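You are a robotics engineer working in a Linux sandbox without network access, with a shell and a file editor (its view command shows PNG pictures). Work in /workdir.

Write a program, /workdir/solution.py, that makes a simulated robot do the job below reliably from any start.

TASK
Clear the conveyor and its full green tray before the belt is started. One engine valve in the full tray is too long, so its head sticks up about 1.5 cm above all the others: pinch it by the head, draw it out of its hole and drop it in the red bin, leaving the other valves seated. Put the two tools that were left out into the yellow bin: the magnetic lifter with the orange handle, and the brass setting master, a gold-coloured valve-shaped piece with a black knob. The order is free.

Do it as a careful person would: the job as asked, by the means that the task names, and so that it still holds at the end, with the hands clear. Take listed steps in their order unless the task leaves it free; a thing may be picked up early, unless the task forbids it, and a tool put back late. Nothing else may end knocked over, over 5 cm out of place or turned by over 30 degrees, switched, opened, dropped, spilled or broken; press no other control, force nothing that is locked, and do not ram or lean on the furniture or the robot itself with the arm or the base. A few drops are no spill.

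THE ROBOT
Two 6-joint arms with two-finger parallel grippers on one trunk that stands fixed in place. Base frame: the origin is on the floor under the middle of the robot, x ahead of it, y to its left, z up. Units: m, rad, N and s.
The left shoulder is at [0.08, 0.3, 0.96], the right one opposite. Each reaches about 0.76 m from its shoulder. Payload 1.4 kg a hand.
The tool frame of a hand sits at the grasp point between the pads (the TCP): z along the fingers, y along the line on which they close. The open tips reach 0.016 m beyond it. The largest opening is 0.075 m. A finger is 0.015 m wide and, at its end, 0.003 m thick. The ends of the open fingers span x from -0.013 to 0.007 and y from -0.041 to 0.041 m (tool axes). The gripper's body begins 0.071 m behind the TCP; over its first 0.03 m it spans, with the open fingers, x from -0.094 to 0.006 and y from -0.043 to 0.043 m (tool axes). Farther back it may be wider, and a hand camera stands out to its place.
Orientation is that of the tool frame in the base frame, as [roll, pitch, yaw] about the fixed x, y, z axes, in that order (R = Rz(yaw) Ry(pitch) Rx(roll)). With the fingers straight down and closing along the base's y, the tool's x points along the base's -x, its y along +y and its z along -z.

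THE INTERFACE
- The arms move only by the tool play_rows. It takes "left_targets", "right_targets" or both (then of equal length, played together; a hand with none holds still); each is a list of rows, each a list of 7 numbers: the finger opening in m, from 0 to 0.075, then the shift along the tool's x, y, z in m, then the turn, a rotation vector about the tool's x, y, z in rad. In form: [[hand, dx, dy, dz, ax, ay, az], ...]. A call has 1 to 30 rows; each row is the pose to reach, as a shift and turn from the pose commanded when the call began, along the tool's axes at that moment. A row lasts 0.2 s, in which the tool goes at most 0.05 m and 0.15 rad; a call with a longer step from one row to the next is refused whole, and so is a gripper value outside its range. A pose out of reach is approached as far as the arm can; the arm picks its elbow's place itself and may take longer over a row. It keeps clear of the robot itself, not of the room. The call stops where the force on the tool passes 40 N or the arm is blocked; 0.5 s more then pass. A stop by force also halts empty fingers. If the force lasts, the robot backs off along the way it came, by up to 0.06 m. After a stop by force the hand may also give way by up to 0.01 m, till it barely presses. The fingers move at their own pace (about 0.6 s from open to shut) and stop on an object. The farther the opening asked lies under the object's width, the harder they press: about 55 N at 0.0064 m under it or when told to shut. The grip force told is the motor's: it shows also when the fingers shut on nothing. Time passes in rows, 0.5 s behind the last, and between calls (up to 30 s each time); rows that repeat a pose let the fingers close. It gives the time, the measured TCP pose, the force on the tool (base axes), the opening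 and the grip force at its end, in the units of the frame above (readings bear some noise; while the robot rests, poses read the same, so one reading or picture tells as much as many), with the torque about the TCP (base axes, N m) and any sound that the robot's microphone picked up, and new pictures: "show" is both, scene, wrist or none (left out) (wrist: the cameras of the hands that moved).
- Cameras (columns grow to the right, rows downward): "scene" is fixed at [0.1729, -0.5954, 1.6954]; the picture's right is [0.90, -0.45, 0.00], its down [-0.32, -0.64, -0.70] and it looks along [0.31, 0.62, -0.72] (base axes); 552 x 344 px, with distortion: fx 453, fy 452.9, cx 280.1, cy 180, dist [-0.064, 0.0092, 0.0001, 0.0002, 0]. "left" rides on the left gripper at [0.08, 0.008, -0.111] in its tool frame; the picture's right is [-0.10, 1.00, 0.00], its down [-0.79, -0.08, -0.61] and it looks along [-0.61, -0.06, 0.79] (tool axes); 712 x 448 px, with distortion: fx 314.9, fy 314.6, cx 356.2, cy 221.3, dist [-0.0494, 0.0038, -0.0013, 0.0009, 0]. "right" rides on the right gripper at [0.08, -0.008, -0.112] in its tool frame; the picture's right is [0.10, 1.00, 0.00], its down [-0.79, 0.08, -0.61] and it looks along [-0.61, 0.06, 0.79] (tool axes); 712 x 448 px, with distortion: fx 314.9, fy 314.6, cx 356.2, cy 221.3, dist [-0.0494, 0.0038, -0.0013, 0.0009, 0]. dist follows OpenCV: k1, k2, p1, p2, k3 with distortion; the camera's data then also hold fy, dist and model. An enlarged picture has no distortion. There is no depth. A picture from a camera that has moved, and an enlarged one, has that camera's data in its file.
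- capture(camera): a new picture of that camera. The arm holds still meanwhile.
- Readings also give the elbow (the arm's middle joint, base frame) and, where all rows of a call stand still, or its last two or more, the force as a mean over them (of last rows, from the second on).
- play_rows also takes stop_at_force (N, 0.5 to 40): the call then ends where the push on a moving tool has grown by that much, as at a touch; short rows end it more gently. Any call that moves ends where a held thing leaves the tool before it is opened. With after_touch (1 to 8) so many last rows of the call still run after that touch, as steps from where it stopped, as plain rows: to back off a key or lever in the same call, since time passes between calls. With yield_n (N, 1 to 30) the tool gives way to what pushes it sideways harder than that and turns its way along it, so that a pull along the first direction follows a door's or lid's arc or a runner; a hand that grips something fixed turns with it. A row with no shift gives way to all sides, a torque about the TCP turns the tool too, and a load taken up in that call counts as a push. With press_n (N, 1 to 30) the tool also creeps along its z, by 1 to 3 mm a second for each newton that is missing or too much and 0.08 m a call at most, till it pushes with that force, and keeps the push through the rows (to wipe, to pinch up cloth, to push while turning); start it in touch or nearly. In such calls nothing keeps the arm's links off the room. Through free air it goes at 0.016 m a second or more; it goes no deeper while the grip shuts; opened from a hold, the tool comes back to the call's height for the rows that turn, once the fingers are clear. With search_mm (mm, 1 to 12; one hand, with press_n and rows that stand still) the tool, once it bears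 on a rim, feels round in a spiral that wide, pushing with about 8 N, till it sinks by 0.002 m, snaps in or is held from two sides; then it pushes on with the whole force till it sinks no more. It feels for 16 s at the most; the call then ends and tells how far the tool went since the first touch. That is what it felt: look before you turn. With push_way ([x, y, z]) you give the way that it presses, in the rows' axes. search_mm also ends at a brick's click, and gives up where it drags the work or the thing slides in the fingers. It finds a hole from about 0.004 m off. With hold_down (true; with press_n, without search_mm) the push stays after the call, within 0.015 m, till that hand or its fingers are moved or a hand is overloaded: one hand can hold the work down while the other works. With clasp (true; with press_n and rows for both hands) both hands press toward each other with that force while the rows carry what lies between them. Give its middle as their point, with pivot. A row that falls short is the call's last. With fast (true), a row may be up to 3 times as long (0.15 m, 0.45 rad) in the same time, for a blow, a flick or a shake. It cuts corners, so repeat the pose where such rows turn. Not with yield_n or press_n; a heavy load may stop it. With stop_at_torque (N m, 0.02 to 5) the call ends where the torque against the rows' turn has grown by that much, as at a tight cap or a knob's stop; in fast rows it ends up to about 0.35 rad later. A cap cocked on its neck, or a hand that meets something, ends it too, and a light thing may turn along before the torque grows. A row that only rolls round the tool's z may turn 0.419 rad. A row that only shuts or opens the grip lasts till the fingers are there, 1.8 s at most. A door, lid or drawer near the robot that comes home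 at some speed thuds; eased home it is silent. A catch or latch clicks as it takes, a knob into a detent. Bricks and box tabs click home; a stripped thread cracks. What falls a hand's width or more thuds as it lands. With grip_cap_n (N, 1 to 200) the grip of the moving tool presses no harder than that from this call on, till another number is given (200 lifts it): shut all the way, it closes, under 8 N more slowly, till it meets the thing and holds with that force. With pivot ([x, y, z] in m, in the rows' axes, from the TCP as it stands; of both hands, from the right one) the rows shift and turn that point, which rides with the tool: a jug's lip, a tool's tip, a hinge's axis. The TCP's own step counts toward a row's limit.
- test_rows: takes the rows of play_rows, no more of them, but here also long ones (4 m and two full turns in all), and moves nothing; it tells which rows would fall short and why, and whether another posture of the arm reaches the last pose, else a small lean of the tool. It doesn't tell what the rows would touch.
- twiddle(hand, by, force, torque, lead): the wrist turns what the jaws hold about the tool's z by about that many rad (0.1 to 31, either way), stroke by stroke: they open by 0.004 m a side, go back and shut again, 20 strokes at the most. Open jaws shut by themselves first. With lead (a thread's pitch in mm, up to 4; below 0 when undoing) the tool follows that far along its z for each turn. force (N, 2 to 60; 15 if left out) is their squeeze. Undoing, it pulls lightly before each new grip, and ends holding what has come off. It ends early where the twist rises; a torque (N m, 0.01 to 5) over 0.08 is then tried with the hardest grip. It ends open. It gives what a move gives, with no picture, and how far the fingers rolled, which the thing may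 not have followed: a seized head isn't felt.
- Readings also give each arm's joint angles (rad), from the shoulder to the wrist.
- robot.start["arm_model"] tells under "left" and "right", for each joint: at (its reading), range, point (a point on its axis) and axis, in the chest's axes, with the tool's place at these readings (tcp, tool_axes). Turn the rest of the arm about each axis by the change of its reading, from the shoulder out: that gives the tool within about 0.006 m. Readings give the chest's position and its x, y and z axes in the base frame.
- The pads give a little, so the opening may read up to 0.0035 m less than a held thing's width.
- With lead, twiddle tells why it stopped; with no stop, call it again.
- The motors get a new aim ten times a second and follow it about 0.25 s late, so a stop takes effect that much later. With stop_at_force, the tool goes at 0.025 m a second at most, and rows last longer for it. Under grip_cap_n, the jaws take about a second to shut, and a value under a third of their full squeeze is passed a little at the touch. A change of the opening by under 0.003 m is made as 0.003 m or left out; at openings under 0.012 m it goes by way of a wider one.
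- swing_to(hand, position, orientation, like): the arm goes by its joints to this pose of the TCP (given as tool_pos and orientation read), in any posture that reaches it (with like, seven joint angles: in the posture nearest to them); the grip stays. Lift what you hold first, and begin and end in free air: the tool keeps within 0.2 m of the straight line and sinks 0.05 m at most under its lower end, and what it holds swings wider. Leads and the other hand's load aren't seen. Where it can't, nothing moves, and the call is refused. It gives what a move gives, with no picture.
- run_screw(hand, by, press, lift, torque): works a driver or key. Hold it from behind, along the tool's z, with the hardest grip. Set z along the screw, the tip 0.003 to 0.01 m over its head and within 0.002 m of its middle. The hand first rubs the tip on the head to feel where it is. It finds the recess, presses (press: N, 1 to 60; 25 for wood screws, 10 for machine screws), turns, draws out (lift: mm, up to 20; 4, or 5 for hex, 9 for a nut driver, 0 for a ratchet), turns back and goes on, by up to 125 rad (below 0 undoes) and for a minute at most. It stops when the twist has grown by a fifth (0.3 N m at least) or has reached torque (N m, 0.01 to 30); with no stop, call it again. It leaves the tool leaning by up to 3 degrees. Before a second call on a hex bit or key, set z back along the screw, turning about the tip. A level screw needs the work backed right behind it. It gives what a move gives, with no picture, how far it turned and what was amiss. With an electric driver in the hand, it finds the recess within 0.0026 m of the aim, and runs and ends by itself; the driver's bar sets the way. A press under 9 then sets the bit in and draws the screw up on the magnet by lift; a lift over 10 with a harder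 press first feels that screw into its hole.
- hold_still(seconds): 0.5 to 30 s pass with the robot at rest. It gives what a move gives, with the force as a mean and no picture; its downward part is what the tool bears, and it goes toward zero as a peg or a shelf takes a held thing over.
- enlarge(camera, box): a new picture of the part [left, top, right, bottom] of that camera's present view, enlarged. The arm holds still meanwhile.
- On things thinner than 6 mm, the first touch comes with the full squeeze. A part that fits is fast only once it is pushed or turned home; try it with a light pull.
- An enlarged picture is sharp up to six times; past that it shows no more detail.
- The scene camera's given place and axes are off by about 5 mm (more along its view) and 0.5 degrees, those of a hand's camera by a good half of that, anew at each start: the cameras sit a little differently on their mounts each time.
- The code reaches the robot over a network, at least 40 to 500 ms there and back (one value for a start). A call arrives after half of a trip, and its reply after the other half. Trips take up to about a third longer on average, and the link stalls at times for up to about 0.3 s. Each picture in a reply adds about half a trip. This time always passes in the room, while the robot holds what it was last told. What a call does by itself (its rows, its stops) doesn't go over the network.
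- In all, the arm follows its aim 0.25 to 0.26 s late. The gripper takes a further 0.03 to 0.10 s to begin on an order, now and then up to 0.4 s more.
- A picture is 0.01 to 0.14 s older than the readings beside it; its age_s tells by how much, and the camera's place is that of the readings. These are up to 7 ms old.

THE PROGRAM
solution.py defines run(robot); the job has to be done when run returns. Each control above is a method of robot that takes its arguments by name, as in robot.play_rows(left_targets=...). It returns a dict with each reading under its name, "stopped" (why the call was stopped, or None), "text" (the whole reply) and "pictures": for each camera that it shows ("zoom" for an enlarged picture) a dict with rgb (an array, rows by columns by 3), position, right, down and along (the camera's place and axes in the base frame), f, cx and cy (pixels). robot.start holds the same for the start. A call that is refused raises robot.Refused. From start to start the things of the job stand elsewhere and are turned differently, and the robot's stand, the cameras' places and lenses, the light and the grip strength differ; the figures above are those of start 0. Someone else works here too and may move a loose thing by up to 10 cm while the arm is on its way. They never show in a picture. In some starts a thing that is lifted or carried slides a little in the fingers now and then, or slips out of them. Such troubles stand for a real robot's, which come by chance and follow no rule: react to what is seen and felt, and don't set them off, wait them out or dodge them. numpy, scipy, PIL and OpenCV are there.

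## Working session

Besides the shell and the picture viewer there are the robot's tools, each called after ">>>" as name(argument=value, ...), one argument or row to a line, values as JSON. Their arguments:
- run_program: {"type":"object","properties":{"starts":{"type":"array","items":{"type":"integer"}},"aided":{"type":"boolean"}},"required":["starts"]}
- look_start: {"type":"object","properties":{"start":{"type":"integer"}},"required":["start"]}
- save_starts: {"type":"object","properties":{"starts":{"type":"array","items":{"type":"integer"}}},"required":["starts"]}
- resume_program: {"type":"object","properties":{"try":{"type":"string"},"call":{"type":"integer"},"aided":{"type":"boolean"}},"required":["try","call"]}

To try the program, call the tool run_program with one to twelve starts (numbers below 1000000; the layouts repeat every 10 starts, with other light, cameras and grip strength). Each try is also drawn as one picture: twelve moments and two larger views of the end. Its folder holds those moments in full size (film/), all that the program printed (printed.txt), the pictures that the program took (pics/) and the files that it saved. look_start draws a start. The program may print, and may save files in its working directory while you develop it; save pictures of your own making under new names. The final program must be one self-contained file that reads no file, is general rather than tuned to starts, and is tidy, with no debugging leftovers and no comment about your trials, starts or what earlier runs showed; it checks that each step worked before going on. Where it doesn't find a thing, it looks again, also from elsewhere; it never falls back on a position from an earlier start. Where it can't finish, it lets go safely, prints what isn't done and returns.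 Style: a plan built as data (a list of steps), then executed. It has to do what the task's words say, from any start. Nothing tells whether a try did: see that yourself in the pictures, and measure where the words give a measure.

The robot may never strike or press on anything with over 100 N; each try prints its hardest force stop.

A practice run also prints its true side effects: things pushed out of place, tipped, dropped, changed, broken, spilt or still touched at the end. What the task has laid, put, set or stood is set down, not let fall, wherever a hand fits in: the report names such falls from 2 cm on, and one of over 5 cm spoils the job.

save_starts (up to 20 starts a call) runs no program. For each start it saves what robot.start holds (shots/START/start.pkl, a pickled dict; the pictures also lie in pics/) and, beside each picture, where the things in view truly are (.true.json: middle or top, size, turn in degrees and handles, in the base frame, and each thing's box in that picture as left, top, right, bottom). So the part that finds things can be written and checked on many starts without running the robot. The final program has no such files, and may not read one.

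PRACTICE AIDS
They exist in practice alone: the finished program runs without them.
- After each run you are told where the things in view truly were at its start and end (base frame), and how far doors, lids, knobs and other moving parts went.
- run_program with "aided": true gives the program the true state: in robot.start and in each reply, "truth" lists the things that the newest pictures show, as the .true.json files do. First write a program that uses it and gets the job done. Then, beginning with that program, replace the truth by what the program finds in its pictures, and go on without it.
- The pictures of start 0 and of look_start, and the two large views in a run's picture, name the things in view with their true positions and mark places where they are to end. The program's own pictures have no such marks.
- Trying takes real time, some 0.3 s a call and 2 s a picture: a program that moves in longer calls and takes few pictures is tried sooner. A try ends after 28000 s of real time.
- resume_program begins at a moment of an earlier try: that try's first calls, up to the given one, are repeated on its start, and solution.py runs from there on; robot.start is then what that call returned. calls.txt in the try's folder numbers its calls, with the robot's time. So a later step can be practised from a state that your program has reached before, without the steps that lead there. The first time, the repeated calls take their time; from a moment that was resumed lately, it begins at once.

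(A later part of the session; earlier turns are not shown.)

```bash
cd /workdir; cat src/e_job.py; cat dev/wrap.py dev/mk.sh dev/lib.py dev/v.py dev/c.py; ls runs dev
```

```text
# ---------------------------------------------------------------- the steps

class Job:
    def __init__(self, robot):
        self.robot = robot
        self.hands = {side: Hand(robot, side) for side in ("left", "right")}
        self.scene = View(robot.start["pictures"]["scene"])
        self.scene_turn = np.eye(3)   # corrects the scene camera's stated axes
        self.cell = None

    def go(self, hand, joints):
        hand.follow(plan_route(self.cell, hand, joints))

    def look_at(self, hand, target, distance=0.27, roll=None):
        self.go(hand, plan_look(self.cell, hand, target, distance, roll))
        return hand.look()

    def zoom(self, points):
        """An enlarged scene picture of the points."""
        pixels = np.clip(self.scene.project(points), 0, self.scene.size)
        box = [*map(int, pixels.min(0)), *map(int, pixels.max(0))]
        view = View(self.robot.enlarge(camera="scene", box=box)["pictures"]["zoom"])
        return view.placed(self.scene.position, self.scene_turn @ view.axes)

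    def belt(self):
        """The corners of the conveyor's free stretch."""
        return np.array([self.cell.point(across, along, BELT_Z) for across in (-0.03, 0.38) for along in (0.02, 0.72)])

    def find_tray(self):
        grid = flat_grid((0.25, -0.7), (0.85, 0.4), HEADS_Z, 0.005)
        green = np.nan_to_num(self.scene.sample(self.scene.green, grid)) > 0.25
        labels = ndimage.label(ndimage.binary_opening(ndimage.binary_closing(green, iterations=4), iterations=4))[0]
        if not labels.any():
            raise Setback("no green tray is in sight")
        tray = grid[labels == np.bincount(labels[labels > 0]).argmax()]
        view = self.zoom(tray[tray[:, 1] > tray[:, 1].max() - 0.4])
        found = discover_lattice(view)
        locked = found and lock_on_heads(*found)
        if not locked:
            raise Setback("the heads in the tray cannot be made out")
        lattice = found[1]
        places = np.sort(to_local(locked[1], lattice.origin, lattice.yaw), 0)
        corner = lattice.origin + turn(UP, lattice.yaw) @ [places[1, 0], places[-2, 1], 0]
        self.scene_turn = locked[0].axes @ view.axes.T @ self.scene_turn
        self.scene = self.scene.placed(locked[0].position, locked[0].axes @ view.axes.T @ self.scene.axes)
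        self.cell = Cell(lattice, corner)

    def find_bins(self):
        view = self.zoom(self.belt())
        for colour, shade in BIN_COLOURS.items():
            pose, seen, fit = fit_bin([view], shade, (self.belt().min(0), self.belt().max(0)))
            if seen < 0.5 or fit < 0.3:
                raise Setback(f"the {colour} bin is not in sight")
            self.cell.bins[colour] = pose
        for rod in (LIFTER, MASTER):
            pose = self.spot_rod(view, rod, (self.belt().min(0), self.belt().max(0)))
            if pose is not None:
                self.cell.lying[rod] = pose

    def calibrate(self, side):
        hand, cell = self.hands[side], self.cell
        inner = HEADS_SPAN / 2 - 0.1
        nearest = np.clip(to_local(hand.arm.points[0], cell.tray, cell.tray[2]), -inner, inner)
        target = cell.point(*(nearest + HEADS_SPAN / [2, -2]))
        shots, sightings = [], []
        for roll in (0, 0.9, -0.9, 0.45, -0.45, 1.3, -1.3):
            view = self.look_at(hand, target, roll=roll)
            shots.append((view.placed(hand.camera.position, hand.camera.axes), hand.opening))
            found = discover_lattice(view)
            locked = found and lock_on_heads(*found)
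            if locked:
                sightings.append((hand.joints, locked[0], found[1]))
                hand.fit_offsets(sightings, cell.lattice)
            if len(sightings) == 3:
                break
        hand.camera = hand.camera.placed(hand.camera.position + camera_offset(shots), hand.camera.axes)
        if len(sightings) < 2 or hand.fit_offsets(sightings, cell.lattice) > 3:
            raise Setback(f"the {side} hand's pictures of the tray do not agree")
        hand.shift = hand.shift + cell.miscount([hand.mounted(view, joints) for joints, view, _ in sightings])
        hand.calibrated = True

    def spot_rod(self, view, rod, area):
        view = view.without([bin_corners(pose) for pose in self.cell.bins.values()], 3)
        seeds = rod_seeds(view, rod, area, BELT_Z)
        if len(seeds):
            pose, seen, fit = fit_rod([view], rod, seeds)
            if seen > 0.35 and fit > 0.5:
                return pose

    def check_bins(self, view):
        for colour, pose in self.cell.bins.items():
            new, seen, fit = fit_bin([view], BIN_COLOURS[colour], (pose[:2] - 0.12, pose[:2] + 0.12))
            if seen > 0.6 and fit > 0.6:
                self.cell.bins[colour] = new

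    def find_rod(self, hand, rod):
        cell = self.cell
        places = [cell.point(0.15, along, BELT_Z) for along in (0.33, 0.5, 0.15)]
        for target in ([cell.lying[rod][:3]] if rod in cell.lying else []) + places:
            view = self.look_at(hand, target, 0.3)
            self.check_bins(view)
            pose = self.spot_rod(view, rod, (self.belt().min(0), self.belt().max(0)))
            if pose is not None:
                cell.lying[rod] = pose
                return
        raise Setback(f"the {rod.name} is not in sight")

    def pick(self, hand, rod, colour):
        cell, options = self.cell, []
        for side in (-1, 1):
            row, worth = plan_grasp(cell, hand, rod, side)
            p, R = grasp_pose(rod, cell.lying[rod], row)
            load = Load(rod, (cell.lying[rod][:3] - p) @ R, direction(*cell.lying[rod][3:]) @ R, rod.grip_width)
            options.append((worth + plan_release(cell, hand, load, colour, hand.solve(p, R)[5])[2], worth, row, load))
        _, worth, row, load = min(options, key=lambda option: option[0])
        if worth > 20:
            raise Setback(f"the {rod.name} lies where the fingers cannot take it")
        hand.grip(row[5])
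        for height in (0.07, 0.025, 0.0):
            pose = cell.lying[rod]
            joints = hand.arm.raised(hand.solve(*grasp_pose(rod, pose, row)), height)
            if height > 0.05:
                self.go(hand, joints)
            hand.settle(joints, 0.002 + height / 10)
            new = self.spot_rod(hand.look(), rod, (pose[:2] - 0.05, pose[:2] + 0.05))
            if new is None or np.linalg.norm(new - pose) > 0.15 or np.linalg.norm(new[:2] - pose[:2]) > 0.015:
                raise Setback(f"the {rod.name} is no longer where it was seen")
            cell.lying[rod] = new
        self.take(hand, rod, cell.lying[rod], rod.grip_width)
        hand.follow([hand.arm.raised(hand.joints, 0.06)], step=0.015)
        hand.look()

    def take(self, hand, rod, pose, width):
        hand.grip(0)
        if not max(0.001, width - 0.006) < hand.opening < width + 0.005:
            raise Setback(f"the fingers missed the {rod.name}")
        p, R = hand.pose()
        hand.load = Load(rod, (pose[:3] - p) @ R * [1, 0, 1], unit(direction(*pose[3:]) @ R * [1, 0, 1]), hand.opening)
        self.cell.lying.pop(rod, None)

    def put(self, hand, colour):
        cell, load = self.cell, hand.load
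        p, R, worth = plan_release(cell, hand, load, colour, hand.joints[5])
        self.go(hand, hand.arm.raised(hand.solve(p, R), 0.085))
        self.check_bins(hand.look())
        p, R, worth = plan_release(cell, hand, load, colour, hand.joints[5])
        hand.settle(hand.arm.raised(hand.solve(p, R), 0.075), 0.004)
        hand.settle(hand.solve(p, R), 0.003)
        hand.look()
        hand.load = None
        hand.grip(load.width + 0.014)
        axis = R @ load.axis
        cell.lying[load.rod] = np.r_[(p + R @ load.middle)[:2], BIN_FLOOR_Z + load.rod.rest_height,
                                     np.arctan2(axis[1], axis[0]), load.rod.rest_slope]
        hand.follow([hand.arm.raised(hand.joints, 0.085)], step=0.015)
        hand.look()

    def stow(self, rod, colour):
        hand = self.hands["left"]
        self.find_rod(hand, rod)
        self.pick(hand, rod, colour)
        self.put(hand, colour)

    def find_long_valve(self, hand):
        cell = self.cell
        holes = cell.lattice.nearest(np.r_[cell.tray[:2], HEADS_Z]) + combinations(*[np.arange(-12, 13)] * 2) @ cell.lattice.steps
        holes, votes = holes[cell.has_hole(holes)], 0
        for across, along, roll in ((0.12, -0.22, 0), (0.12, -0.1, -0.9), (0.12, -0.35, 0.9), (0.25, -0.1, 0), (0.25, -0.35, 0), (0.0, -0.22, 0)):
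            locked = lock_on_heads(self.look_at(hand, cell.point(across, along), 0.24, roll), cell.lattice)
            if locked:
                votes = votes + np.nan_to_num(standing_out(locked[0], holes)) * locked[0].sees(holes, 25)
                if votes.max() > 0.6:
                    return holes[votes.argmax()]
        raise Setback("no valve is seen to stand out")

    def draw(self, hand, hole):
        head = hole + HEAD_RISES[0] * UP
        p, R = plan_draw(self.cell, hand, head)
        hand.grip(HEAD_OPENING)
        self.go(hand, hand.solve(p + 0.05 * UP, R))
        for height in (0.05, 0.02, 0.0):
            hand.settle(hand.solve(p + height * UP, R), 0.0015 + height / 10)
            view = hand.look()
            locked = lock_on_heads(view, self.cell.lattice)
            if locked:
                p = view.position + view.axes @ locked[0].axes.T @ (head - locked[0].position) - R @ HEAD_PINCH
        if np.linalg.norm(hand.pose()[0] - p) > 0.002:
            hand.settle(hand.solve(p, R), 0.0015)
        middle = p + R @ HEAD_PINCH - (VALVE.length / 2 - 0.001) * UP
        self.take(hand, VALVE, np.r_[middle, 0, np.pi / 2], 2 * HEAD_RADIUS)
        for low, high in ((0, 0.03), (0.03, 0.06), (0.06, DRAW)):
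            hand.follow([hand.solve(p + height * UP, R) for height in np.arange(high, low + 0.001, -0.005)[::-1]])
            hand.look()
        hand.follow([hand.arm.raised(hand.joints, 0.03)], step=0.01)
        hand.look()

    def reject(self, colour):
        hand = self.hands["right"]
        self.draw(hand, self.find_long_valve(hand))
        self.put(hand, colour)

    def park(self, side):
        hand = self.hands[side]
        self.go(hand, hand.home)


PLAN = [
    (Job.find_tray,),
    (Job.find_bins,),
    (Job.calibrate, "left"),
    (Job.stow, LIFTER, "yellow"),
    (Job.stow, MASTER, "yellow"),
    (Job.park, "left"),
    (Job.calibrate, "right"),
    (Job.reject, "red"),
    (Job.park, "right"),
]


def run(robot):
    job = Job(robot)
    for step, *arguments in PLAN:
        try:
            step(job, *arguments)
        except Setback as setback:
            print(step.__name__, setback)


# ======== DEV WRAPPER (not part of the final program) ========
import pickle as _pk, time as _tm, traceback as _tb, sys as _sys, builtins as _bi
_F = open("dbg.txt", "w"); _LOG = {"views": [], "calls": [], "truth": []}; _S = {"job": None, "n": 0, "t": 0, "T": {}}
np.set_printoptions(precision=4, suppress=True, linewidth=220)
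def _say(*a): _bi.print(f"[{_S['n']:3d} {_S['t']:6.1f}]", *a, file=_F, flush=True)
def print(*a): _say("PRINT", *a); _bi.print(f"[{_S['n']}]", *a)
def _stack(): return ">".join(f.name for f in _tb.extract_stack() if f.name in vars(Job) and f.name != "__init__")
def _pack(v):
    return dict(png=cv2.imencode(".png", v.rgb.astype(np.uint8))[1], blind=np.packbits(v.blind > 0), position=v.position, axes=v.axes, focal=v.focal, centre=v.centre, dist=v.dist)
class _Rob:
    def __init__(s, r): s.r, s.start, s.Refused = r, r.start, r.Refused; s.see(r.start)
    def see(s, o):
        _S["t"] = o.get("clock", _S["t"])
        for t in o.get("truth") or []:
            if t["name"] != "engine valve":
                old = _S["T"].get(t["name"]); _S["T"][t["name"]] = t
                if old is None or np.abs(np.subtract(old["centre"], t["centre"])).max() > 0.0015: _say("  truth", t["name"], t["centre"], t["yaw"], t["tilt"])
    def __getattr__(s, name):
        def call(**k):
            o = getattr(s.r, name)(**k); _S["n"] += 1; s.see(o)
            if o.get("stopped"): _say("STOPPED", o["stopped"])
            if name == "play_rows":
                h = "left" if "left_targets" in k else "right"
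                _LOG["calls"].append((_S["n"], _stack(), h, k, {a: b for a, b in o.items() if a not in ("pictures", "truth")}))
            return o
        return call
def _state(): 
    c = _S["job"].cell
    return None if c is None else dict(origin=c.lattice.origin, yaw=c.lattice.yaw, corner=c.corner, bins=dict(c.bins), lying={r.name: p for r, p in c.lying.items()})
def _wrap(owner, name, after):
    f = owner[name] if isinstance(owner, dict) else getattr(owner, name)
    def g(*a, **k):
        n = _S["n"]; o = f(*a, **k); after(o, a, k, _S["n"] - n); return o
    g.__name__ = name
    if isinstance(owner, dict): owner[name] = g
    else: setattr(owner, name, g)
def _view(o, a, k, n):
    d = dict(view=_pack(o), n=_S["n"], where=_stack(), truth=dict(_S["T"]), cell=_state())
    if isinstance(a[0], Hand):
        h = a[0]; d.update(side=h.side, pose=h.pose(), opening=h.opening, joints=h.joints, camera=(h.camera.position, h.camera.axes), load=h.load and (h.load.rod.name, h.load.middle, h.load.axis))
    _LOG["views"].append(d); _say("view", len(_LOG["views"]) - 1, d["where"], d.get("pose", [""])[0], d.get("opening", ""))
def _settled(o, a, k, n):
    p, R = a[0].pose(); P, Q = a[0].pose(a[1]); _say("settle", n, "calls err", ((p - P) * 1000).round(1), np.degrees(np.linalg.norm(rotation_vector(R.T @ Q))).round(1), "F", a[0].read("contact_force"))
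_G = globals()
_wrap(Hand, "look", _view); _wrap(Job, "zoom", _view); _wrap(Hand, "settle", _settled)
_wrap(Hand, "grip", lambda o, a, k, n: _say("grip", round(a[1], 4), "->", a[0].opening, a[0].read("grasp_force")))
_wrap(Hand, "fit_offsets", lambda o, a, k, n: _say("offsets", np.degrees(a[0].offsets).round(2), (a[0].shift * 1000).round(1), "misfit", round(o, 2)))
_wrap(Cell, "miscount", lambda o, a, k, n: _say("miscount", o))
_wrap(Cell, "__init__", lambda o, a, k, n: _say("cell", a[0].tray))
_wrap(_G, "camera_offset", lambda o, a, k, n: _say("camera_offset", (o * 1000).round(1)))
_wrap(_G, "fit_rod", lambda o, a, k, n: _say("fit_rod", a[1].name, o[0], *np.round(o[1:], 2)))
_wrap(_G, "fit_bin", lambda o, a, k, n: _say("fit_bin", a[1], o[0], *np.round(o[1:], 2)))
_wrap(_G, "lock_on_heads", lambda o, a, k, n: _say("lock", o and (len(o[1]), ((o[0].position - a[0].position) * 1000).round(1), np.degrees(rotation_vector(o[0].axes @ a[0].axes.T)).round(2))))
_wrap(_G, "standing_out", lambda o, a, k, n: _say("holes", *[f"{a[1][i, :2].round(3)}{o[i]:.2f}" for i in np.argsort(-np.nan_to_num(o, nan=-9))[:3]]))
_wrap(_G, "plan_grasp", lambda o, a, k, n: _say("plan_grasp", a[1].side, o[0], round(o[1], 2)))
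_wrap(_G, "plan_release", lambda o, a, k, n: _say("plan_release", o[0], o[1][:, 2].round(2), "axis", (o[1] @ a[2].axis).round(2), round(o[2], 2)))
_wrap(Job, "__init__", lambda o, a, k, n: _S.update(job=a[0]))
_run = run
def run(robot):
    try: _run(_Rob(robot))
    except Exception: _say(_tb.format_exc()); _bi.print("CRASH", _tb.format_exc()[-600:])
    _pk.dump(_LOG, open("log.pkl", "wb"))
#!/bin/bash
cd /workdir
if [ "$1" = final ]; then cat src/*.py > solution.py; else cat src/*.py dev/wrap.py > solution.py; fi
python3 -m py_compile solution.py && rm -rf __pycache__ && wc -l solution.py
import glob, json, pickle, os, sys, time
_src=''.join(open(f).read() for f in sorted(glob.glob('/workdir/src/*.py')))
open('/workdir/dev/_sol.py','w').write(_src)
from _sol import *
import _sol
np.set_printoptions(precision=3,suppress=True,linewidth=190)
def load(path):
    d=json.load(open(path.replace('.png','.json'))); d['rgb']=cv2.imread(path)[...,::-1]; return View(d)
def truth(s):
    T={}
    for c in ('scene','left','right'):
        for t in json.load(open(f'/workdir/shots/{s%10}/pics/000_{c}.true.json'))['things']: T[t['name']]=t
    return T
def show(v,gamma=0.7): return np.ascontiguousarray(((v.rgb/255.)**gamma*255).astype(np.uint8)[...,::-1])
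def poly(im,v,P,col): cv2.polylines(im,[(v.project(np.asarray(P))*16).astype(np.int32)],False,col,1,cv2.LINE_AA,4)
def draw_rod(im,v,rod,pose,col=(255,0,255)):
    m,a=pose[:3],direction(pose[3],pose[4]); l=unit(np.cross(a,m-v.position))
    pts=[(s-rod.length/2,r) for s0,s1,r0,r1,_ in rod.parts for s,r in ((s0,r0),(s1,r1))]
    poly(im,v,[m+a*s+l*r for s,r in pts]+[m+a*s-l*r for s,r in pts[::-1]]+[m+a*pts[0][0]+l*pts[0][1]],col)
def draw_bin(im,v,pose,col=(255,255,0)):
    for h,z in ((BIN_RIM,BIN_RIM_Z),(BIN_BASE,BELT_Z)):
        c=np.array([[1,1],[1,-1],[-1,-1],[-1,1],[1,1]])*h; P=np.c_[c,np.zeros(5)]@turn(UP,pose[2]).T+[pose[0],pose[1],z]
        poly(im,v,np.concatenate([np.linspace(a,b,8) for a,b in zip(P,P[1:])]),col)
def tile(ims,cols=2,out='/tmp/m.png',scale=1):
    H=max(i.shape[0] for i in ims); W=max(i.shape[1] for i in ims); M=np.zeros((H*((len(ims)+cols-1)//cols),W*cols,3),np.uint8)
    for k,i in enumerate(ims): M[(k//cols)*H:(k//cols)*H+i.shape[0],(k%cols)*W:(k%cols)*W+i.shape[1]]=i
    cv2.imwrite(out,M if scale==1 else cv2.resize(M,None,fx=scale,fy=scale,interpolation=cv2.INTER_AREA))
def unpack(d):
    v=View.__new__(View); v.rgb=cv2.imdecode(d['png'],1).astype(np.float32); v.size=np.array(v.rgb.shape[1::-1])
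    v.blind=np.unpackbits(d['blind'])[:v.size.prod()].reshape(v.rgb.shape[:2])
    for k in ('position','axes','focal','centre','dist'): setattr(v,k,d[k])
    return v
def runlog(name): return pickle.load(open(glob.glob(f'/workdir/runs/{name}*/log.pkl')[0],'rb'))
RODS={r.name:r for r in (LIFTER,MASTER,VALVE)}
def overlay(d,gamma=0.7,marks=True):
    v=unpack(d['view']); im=show(v,gamma)
    if marks and d['cell']:
        for p in d['cell']['bins'].values(): draw_bin(im,v,p)
        for n,p in d['cell']['lying'].items(): draw_rod(im,v,RODS[n],p)
        if d.get('load'):
            n,m,a=d['load']; p,R=d['pose']; a=R@a; draw_rod(im,v,RODS[n],np.r_[p+R@m,np.arctan2(a[1],a[0]),np.arcsin(a[2])],(0,255,0))
        cv2.drawContours(im,cv2.findContours(v.blind.copy(),cv2.RETR_LIST,cv2.CHAIN_APPROX_NONE)[0],-1,(90,60,0),1)
    return im
from lib import *
a=sys.argv[1:]; kw=dict(cols=2,scale=1,gamma=0.7,marks=1)
while '=' in a[0]: k,v=a.pop(0).split('='); kw[k]=float(v)
ims=[]
for x in a:
    if not x.isdigit() or x[0]=='0' and len(x)==3: L=runlog(x); name=x; continue
    d=L['views'][int(x)]; im=overlay(d,kw['gamma'],kw['marks']); cv2.putText(im,f"{name} {x} {d['where']}",(4,im.shape[0]-6),0,0.5,(0,255,255),1,cv2.LINE_AA); ims.append(im)
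tile(ims,int(kw['cols']),scale=kw['scale'])
from lib import *
L=runlog(sys.argv[1]); lo,hi=int(sys.argv[2]),int(sys.argv[3]); prev={}
for n,w,h,k,o in L['calls']:
    p=np.array(o[h+'_tool_pos']); R=Rotation.from_euler('xyz',o[h+'_orientation']).as_matrix(); rows=np.array(k[h+'_targets'])
    if h in prev and lo<=n<=hi:
        p0,R0=prev[h]; print(n,len(rows),'cmd',(R0@rows[-1,1:4]*1000).round(1),np.degrees(R0@rows[-1,4:]).round(1),'moved',((p-p0)*1000).round(1),np.degrees(rotation_vector(R@R0.T)).round(1),'q',np.array(o[h+'_joint angles'])[[0,1,3,4,5,6]],'F',o[h+'_contact_force'],o[h+'_opening'])
    prev[h]=p,R
dev:
_sol.py
base.py
base2.py
c.py
cal.pkl
kin.py
lib.py
mk.sh
mont.py
t1.py
t10.py
t11.py
t12.py
t13.py
t14.py
t15.py
t2.py
t3.py
t4.py
t5.py
t6.py
t7.py
t8.py
t9.py
v.py
vis.py
wrap.py

runs:
002_start3
003_start8
004_start2
004_start3
004_start8
005_start2
005_start3
005_start8
006_start2
006_start3
006_start8
007_start8
008_start8
```

```bash
cd /workdir; dev/mk.sh; grep -n "HEAD_RISE\b" src/*.py
```

```text
1191 solution.py
```

View /workdir/start0/pics/000_scene.png

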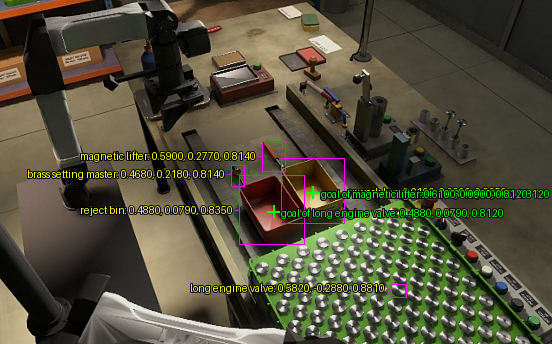

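```bash
cd /workdir; sed -i 's/if votes.max() > 0.6:/if votes.max() > 0.3:/' src/e_job.py; dev/mk.sh
```

```text
1191 solution.py
```

>>> run_program(
  starts=[8],
  aided=true,
)

```text
start 8: the program ran to its end; ended at 191 s after 100 calls; force stops 0; side effects: none; picture: runs/009_start8/film.png
truly, at the start (base frame, m): long engine valve middle [0.582, -0.288, 0.881], turned -180.0 degrees; reject bin middle [0.488, 0.079, 0.835], turned -90.0 degrees; brass setting master middle [0.468, 0.218, 0.814], turned 180.0 degrees; rework bin middle [0.608, 0.08, 0.835], turned -90.0 degrees; magnetic lifter middle [0.59, 0.277, 0.814], turned 180.0 degrees; engine valve middle [0.372, -0.453, 0.882], turned 180.0 degrees; engine valve middle [0.372, -0.5, 0.882], turned -180.0 degrees; engine valve middle [0.372, -0.406, 0.882], turned 180.0 degrees; engine valve middle [0.372, -0.547, 0.882], turned 180.0 degrees; engine valve middle [0.395, -0.476, 0.882], turned 180.0 degrees; engine valve middle [0.395, -0.429, 0.882], turned -180.0 degrees; engine valve middle [0.395, -0.523, 0.882], turned -180.0 degrees; engine valve middle [0.372, -0.359, 0.882], turned -180.0 degrees; engine valve middle [0.395, -0.382, 0.882], turned -180.0 degrees; engine valve middle [0.419, -0.453, 0.882], turned 180.0 degrees; engine valve middle [0.419, -0.5, 0.882], turned 180.0 degrees
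truly, at the end (base frame, m): long engine valve middle [0.516, 0.084, 0.817], turned -166.0 degrees; reject bin middle [0.488, 0.079, 0.835], turned -90.0 degrees; brass setting master middle [0.468, 0.218, 0.814], turned 180.0 degrees; rework bin middle [0.604, 0.079, 0.835], turned -91.0 degrees; magnetic lifter middle [0.624, 0.075, 0.818], turned 167.0 degrees; engine valve middle [0.372, -0.5, 0.882], turned -180.0 degrees; engine valve middle [0.372, -0.453, 0.882], turned 180.0 degrees; engine valve middle [0.372, -0.547, 0.882], turned 180.0 degrees; engine valve middle [0.372, -0.406, 0.882], turned 180.0 degrees; engine valve middle [0.395, -0.476, 0.882], turned 180.0 degrees; engine valve middle [0.395, -0.523, 0.882], turned -180.0 degrees; engine valve middle [0.395, -0.429, 0.882], turned -180.0 degrees; engine valve middle [0.372, -0.359, 0.882], turned -180.0 degrees; engine valve middle [0.419, -0.5, 0.882], turned 180.0 degrees; engine valve middle [0.419, -0.453, 0.882], turned 180.0 degrees; engine valve middle [0.395, -0.57, 0.882], turned -180.0 degrees
[46] stow the brass setting master is no longer where it was seen
```

```bash
cd /workdir; cat runs/009_start8/dbg.txt | cut -c1-220
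```

```text
[  0    0.0]   truth long engine valve [0.582, -0.288, 0.881] -180.0 1
[  0    0.0]   truth reject bin [0.488, 0.079, 0.835] -90.0 0
[  0    0.0]   truth brass setting master [0.468, 0.218, 0.814] 180.0 84
[  0    0.0]   truth rework bin [0.608, 0.08, 0.835] -90.0 0
[  0    0.0]   truth magnetic lifter [0.59, 0.277, 0.814] 180.0 90
[  1    0.0] view 0 find_tray  
[  1    0.0] lock (145, array([-0.4, -0.6,  0.8]), array([ 0.06, -0.02, -0.01]))
[  1    0.0] cell [ 0.5341 -0.3368  0.0038]
[  2    0.0] view 1 find_bins  
[  2    0.0] fit_bin 0 [0.4702 0.0938 1.5802] 1.0 0.66
[  2    0.0] fit_bin 2 [0.5919 0.0942 1.5711] 1.0 0.86
[  2    0.0] fit_rod magnetic lifter [0.574 0.289 0.814 1.569 0.   ] 1.0 0.91
[  2    0.0] fit_rod brass setting master [0.451  0.229  0.8145 1.5755 0.108 ] 0.74 0.79
[  4    9.1] view 2 calibrate>look_at [ 0.3845 -0.1412  1.0501] 0.0749
[  4    9.1] lock (55, array([ 0.4, -0.1, -0.9]), array([-0.2 , -0.07,  0.05]))
[  4    9.1] offsets [-0.02  0.09  0.04  1.69  0.56  0.65] [ 11.  -12.7  -3.5] misfit 0.03
[  6   15.1] view 3 calibrate>look_at [ 0.4323 -0.1179  1.0507] 0.0749
[  6   15.1] lock (89, array([-0.2,  0.1, -1.3]), array([-0.16, -0.17,  0.  ]))
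[  6   15.1] offsets [-0.12 -0.13 -0.04  1.76  0.49  0.52] [ 10.5 -14.6  -4. ] misfit 0.58
[  8   23.2] view 4 calibrate>look_at [ 0.3935 -0.1516  1.0485] 0.0749
[  8   23.2] lock (71, array([-0.4, -0.6, -0.1]), array([ 0.06, -0.17,  0.05]))
[  8   23.2] offsets [-0.28 -0.21 -0.07  2.19  0.61  0.36] [ 10.2 -16.   -4.2] misfit 0.9
[  8   23.2] camera_offset [ 0.9 -1.2  0.6]
[  8   23.2] offsets [-0.41 -0.04  0.02  1.92  0.55  0.21] [  9.4 -15.5  -1.9] misfit 0.82
[  8   23.2] miscount [-0.0235  0.0233  0.    ]
[ 10   30.8] view 5 stow>find_rod>look_at [0.5426 0.2469 0.9953] 0.0749
[ 10   30.8] fit_bin 0 [0.4712 0.0952 1.5622] 0.47 0.9
[ 10   30.8] fit_bin 2 [0.5848 0.0976 1.5586] 0.44 0.76
[ 10   30.8] fit_rod magnetic lifter [0.5692 0.2923 0.814  1.5381 0.    ] 1.0 0.85
[ 10   30.8] plan_grasp left [ 0.075   0.0097 -0.004  -0.0611 -1.      0.0461] 1.97
[ 10   30.8] plan_release [0.5997 0.1056 0.8347] [ 0.33 -0.01 -0.94] axis [0.26 0.96 0.08] 5.07
[ 10   30.8] plan_grasp left [ 0.0663  0.0094  0.0127 -0.0538  1.      0.0461] 1.36
[ 10   30.8] plan_release [0.6021 0.0996 0.8319] [ 0.34 -0.13 -0.93] axis [ 0.27  0.96 -0.05] 4.22
[ 11   40.4] grip 0.0461 -> 0.046 0.1
[ 13   43.2] settle 1 calls err [ 0.8 -0.8 -3.6] 0.3 F [-8.9  1.8 -1.7]
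[ 14   44.0] view 6 stow>pick [0.5508 0.2982 0.8864] 0.046
[ 14   44.0] fit_rod magnetic lifter [0.5693 0.2879 0.814  1.5688 0.    ] 0.94 0.78
[ 15   45.9] settle 1 calls err [-0.8  1.1  3.3] 0.3 F [-15.7   2.5  -2.3]
[ 16   46.7] view 7 stow>pick [0.5627 0.2953 0.8506] 0.046
[ 16   46.7] fit_rod magnetic lifter [0.5692 0.2877 0.814  1.5613 0.    ] 1.0 0.76
[ 18   49.0] settle 2 calls err [ 0.5  0.  -0.6] 0.4 F [-13.9   2.2  -1. ]
[ 19   49.7] view 8 stow>pick [0.569  0.2926 0.8224] 0.046
[ 19   49.7] fit_rod magnetic lifter [0.5696 0.2859 0.814  1.5674 0.    ] 1.0 0.71
[ 20   51.4] grip 0 -> 0.0198 55.4
[ 21   52.8]   truth magnetic lifter [0.573, 0.279, 0.855] 180.0 90
[ 22   53.5] view 9 stow>pick [0.5527 0.2946 0.8644] 0.0198
[ 22   53.5] plan_release [0.6029 0.1013 0.8323] [ 0.33 -0.14 -0.93] axis [ 0.28  0.96 -0.06] 4.66
[ 23   58.6]   truth magnetic lifter [0.599, 0.093, 0.905] 167.0 93
[ 24   59.4] view 10 stow>put [0.579  0.1104 0.9136] 0.0198
[ 24   59.4] fit_bin 0 [0.4695 0.0873 1.5709] 0.66 0.73
[ 24   59.4] fit_bin 2 [0.5911 0.0866 1.5756] 0.72 0.9
[ 24   59.4] plan_release [0.6034 0.0937 0.8335] [ 0.37 -0.11 -0.92] axis [ 0.25  0.97 -0.03] 4.58
[ 25   63.5]   truth magnetic lifter [0.606, 0.087, 0.907] 167.0 92
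[ 26   64.2]   truth magnetic lifter [0.609, 0.086, 0.904] 168.0 92
[ 27   65.0]   truth magnetic lifter [0.606, 0.087, 0.894] 167.0 91
[ 27   65.0] settle 3 calls err [-0.4  0.6 -3.2] 0.3 F [-8.   4.9 -1.9]
[ 28   67.2]   truth magnetic lifter [0.624, 0.078, 0.828] 167.0 91
[ 28   67.2] settle 1 calls err [-0.8 -0.2  1.4] 0.4 F [-13.5   8.8  -0.9]
[ 29   68.0] view 11 stow>put [0.6037 0.0942 0.8356] 0.0198
[ 30   70.3]   truth rework bin [0.605, 0.079, 0.835] -91.0 0
[ 30   70.3]   truth magnetic lifter [0.624, 0.075, 0.818] 167.0 90
[ 30   70.3] grip 0.0338 -> 0.0338 0.0
[ 32   72.9] view 12 stow>put [0.586  0.1016 0.9056] 0.0338
[ 34   76.5] view 13 stow>find_rod>look_at [0.4299 0.1856 0.99  ] 0.0338
[ 34   76.5] fit_bin 0 [0.4657 0.0866 1.5713] 0.69 0.62
[ 34   76.5] fit_bin 2 [0.5833 0.093  1.5456] 1.0 0.5
[ 34   76.5] fit_rod brass setting master [0.4486 0.2275 0.8145 1.5871 0.108 ] 0.97 0.81
[ 34   76.5] plan_grasp left [ 0.0701  0.0069  0.0638 -0.0016 -1.      0.0295] 1.48
[ 34   76.5] plan_release [0.5778 0.0941 0.8302] [ 0.21 -0.03 -0.98] axis [0.09 0.99 0.05] 8.93
[ 34   76.5] plan_grasp left [ 0.0754  0.0064 -0.1363  0.0086  1.      0.03  ] 1.82
[ 34   76.5] plan_release [0.5788 0.1035 0.8325] [ 0.23 -0.17 -0.96] axis [0.19 0.98 0.02] 8.06
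[ 35   85.9] grip 0.03 -> 0.0296 0.1
[ 37   88.7] settle 1 calls err [-0.7  0.4  1.7] 0.2 F [ 4.8 -2.5  0.2]
[ 38   89.4] view 14 stow>pick [0.4253 0.2491 0.889 ] 0.0296
[ 38   89.4] fit_rod brass setting master [0.4484 0.2281 0.8145 1.6005 0.108 ] 0.56 0.81
[ 40   92.0] settle 2 calls err [ 0.5 -0.2  0.6] 0.3 F [-5.9  1.2  1.2]
[ 41   92.8] view 15 stow>pick [0.4416 0.2452 0.8466] 0.0296
[ 41   92.8] fit_rod brass setting master [0.448  0.2275 0.8145 1.5983 0.108 ] 0.94 0.63
[ 45   96.7] settle 4 calls err [-0.2 -0.6 -0.8] 0.2 F [-2.1 -0.2 -0.8]
[ 46   97.5] view 16 stow>pick [0.4476 0.2432 0.8216] 0.0296
[ 46   97.5] fit_rod brass setting master [0.4483 0.2267 0.8145 1.5976 0.108 ] 0.93 0.48
[ 46   97.5] PRINT stow the brass setting master is no longer where it was seen
[ 49  106.4] view 17 calibrate>look_at [ 0.4275 -0.2944  1.0665] 0.0749
[ 49  106.4] lock (105, array([-0.6,  0.6,  0. ]), array([-0.08, -0.08, -0.07]))
[ 49  106.4] offsets [ 0.08 -0.1  -0.05 -2.18  1.27 -4.94] [-25.   14.9   4.6] misfit 0.07
[ 51  112.9] view 18 calibrate>look_at [ 0.423  -0.3333  1.0592] 0.0749
[ 51  112.9] lock (82, array([ 0.4, -0.1,  0.4]), array([ 0.04,  0.07, -0.02]))
[ 51  112.9] offsets [ 0.28 -0.24 -0.1  -1.88  1.47 -4.77] [-23.4  14.1   3.5] misfit 0.28
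[ 54  122.3] view 19 calibrate>look_at [ 0.4184 -0.2406  1.0535] 0.0749
[ 54  122.3] lock (66, array([-0.1,  0.8,  0.1]), array([-0.13, -0.02, -0.08]))
[ 54  122.3] offsets [ 0.11  0.07 -0.15 -2.14  1.49 -4.99] [-24.6  16.3   5.8] misfit 0.49
[ 54  122.3] camera_offset [-0.4 -1.  -2.4]
[ 54  122.3] offsets [ 0.26 -0.19 -0.17 -1.84  1.51 -4.81] [-22.6  15.6   1.9] misfit 0.41
[ 54  122.3] miscount [0. 0. 0.]
[ 56  129.8] view 20 reject>find_long_valve>look_at [ 0.4624 -0.3115  1.0368] 0.0749
[ 56  129.8] lock (84, array([-0.4,  2. , -1.6]), array([ 0.01, -0.3 ,  0.34]))
[ 56  129.8] holes [ 0.57  -0.277]0.37 [ 0.499 -0.114]-0.02 [ 0.711 -0.558]-0.18
[ 57  131.6] grip 0.044 -> 0.0441 0.0
[ 59  134.4] settle 1 calls err [0.4 0.3 0.3] 0.3 F [0.  0.3 2. ]
[ 60  135.2] view 21 reject>draw [ 0.563  -0.2771  0.9932] 0.0441
[ 60  135.2] lock (57, array([-0.4,  2.1, -3.4]), array([ 0.07, -0.2 ,  0.12]))
[ 63  138.2]   truth green parts tray [0.547, -0.347, 0.881] 180.0 0
[ 63  138.2] settle 3 calls err [-0.3 -0.2 -3.1] 0.6 F [-3.3  0.6 -4.4]
[ 64  138.9] view 22 reject>draw [ 0.5624 -0.28    0.9627] 0.0441
[ 64  138.9] lock (31, array([-0.7,  2.4, -3.3]), array([ 0.07, -0.34,  0.  ]))
[ 70  144.1] settle 6 calls err [ 0.7 -0.2  2.5] 0.5 F [-0.4  0.5  1.4]
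[ 71  144.9] view 23 reject>draw [ 0.5636 -0.28    0.9478] 0.0441
[ 71  144.9] lock (17, array([-1.2,  2. , -3.8]), array([ 0.01, -0.46, -0.14]))
[ 76  149.0] settle 5 calls err [-0.7 -0.3  0.8] 0.2 F [-3.2 -0.5  1.1]
[ 77  150.4] grip 0 -> 0.0258 55.1
[ 78  152.2]   truth long engine valve [0.58, -0.289, 0.9] 175.0 1
[ 79  152.9] view 24 reject>draw [ 0.5624 -0.2783  0.9665] 0.0258
[ 80  154.8]   truth long engine valve [0.581, -0.288, 0.94] 175.0 1
[ 81  155.6] view 25 reject>draw [ 0.5624 -0.2792  1.0062] 0.0258
[ 82  158.1]   truth long engine valve [0.582, -0.288, 0.983] 175.0 1
[ 83  158.8] view 26 reject>draw [ 0.5633 -0.2792  1.0489] 0.0258
[ 84  160.5]   truth long engine valve [0.561, -0.289, 0.998] 175.0 2
[ 85  161.3] view 27 reject>draw [ 0.5438 -0.2801  1.0647] 0.0258
[ 85  161.3] plan_release [0.4872 0.0556 0.885 ] [ 0.11  0.47 -0.87] axis [ 0.36 -0.74  0.57] 6.26
[ 86  168.1]   truth long engine valve [0.458, 0.074, 0.931] 156.0 53
[ 87  168.9] view 28 reject>put [0.4613 0.0422 0.9783] 0.0258
[ 87  168.9] fit_bin 0 [0.4758 0.0984 1.5319] 0.88 0.44
[ 87  168.9] fit_bin 2 [0.6614 0.1296 0.0349] 0.62 0.65
[ 87  168.9] plan_release [0.4523 0.0528 0.8876] [ 0.5   0.26 -0.83] axis [-0.22 -0.76  0.6 ] 5.99
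[ 88  174.0]   truth long engine valve [0.458, 0.066, 0.897] 124.0 51
[ 89  174.8]   truth long engine valve [0.458, 0.064, 0.9] 124.0 51
[ 90  175.6]   truth long engine valve [0.461, 0.065, 0.909] 125.0 52
[ 90  175.6] settle 3 calls err [-0.1 -0.4 -0. ] 0.2 F [ 5.1  4.4 -0.8]
[ 91  177.8]   truth long engine valve [0.484, 0.084, 0.85] 125.0 52
[ 92  178.6]   truth long engine valve [0.485, 0.085, 0.846] 126.0 52
[ 93  179.3]   truth long engine valve [0.485, 0.085, 0.844] 125.0 52
[ 95  181.0] settle 5 calls err [1.4 1.  2.4] 0.5 F [-3.4 -1.   1.6]
[ 96  181.8] view 29 reject>put [0.4535 0.054  0.8901] 0.0258
[ 97  183.5]   truth long engine valve [0.516, 0.084, 0.817] -166.0 84
[ 97  183.5] grip 0.0398 -> 0.0399 0.1
[ 99  186.1] view 30 reject>put [0.4263 0.0335 0.9549] 0.0399
```

```bash
cd /workdir/dev; python3 v.py 009 10 11 12 13 15 16; cp /tmp/m.png /tmp/m1.png; python3 v.py 009 23 24 26 28 29 30
```

```text
(no output)
```

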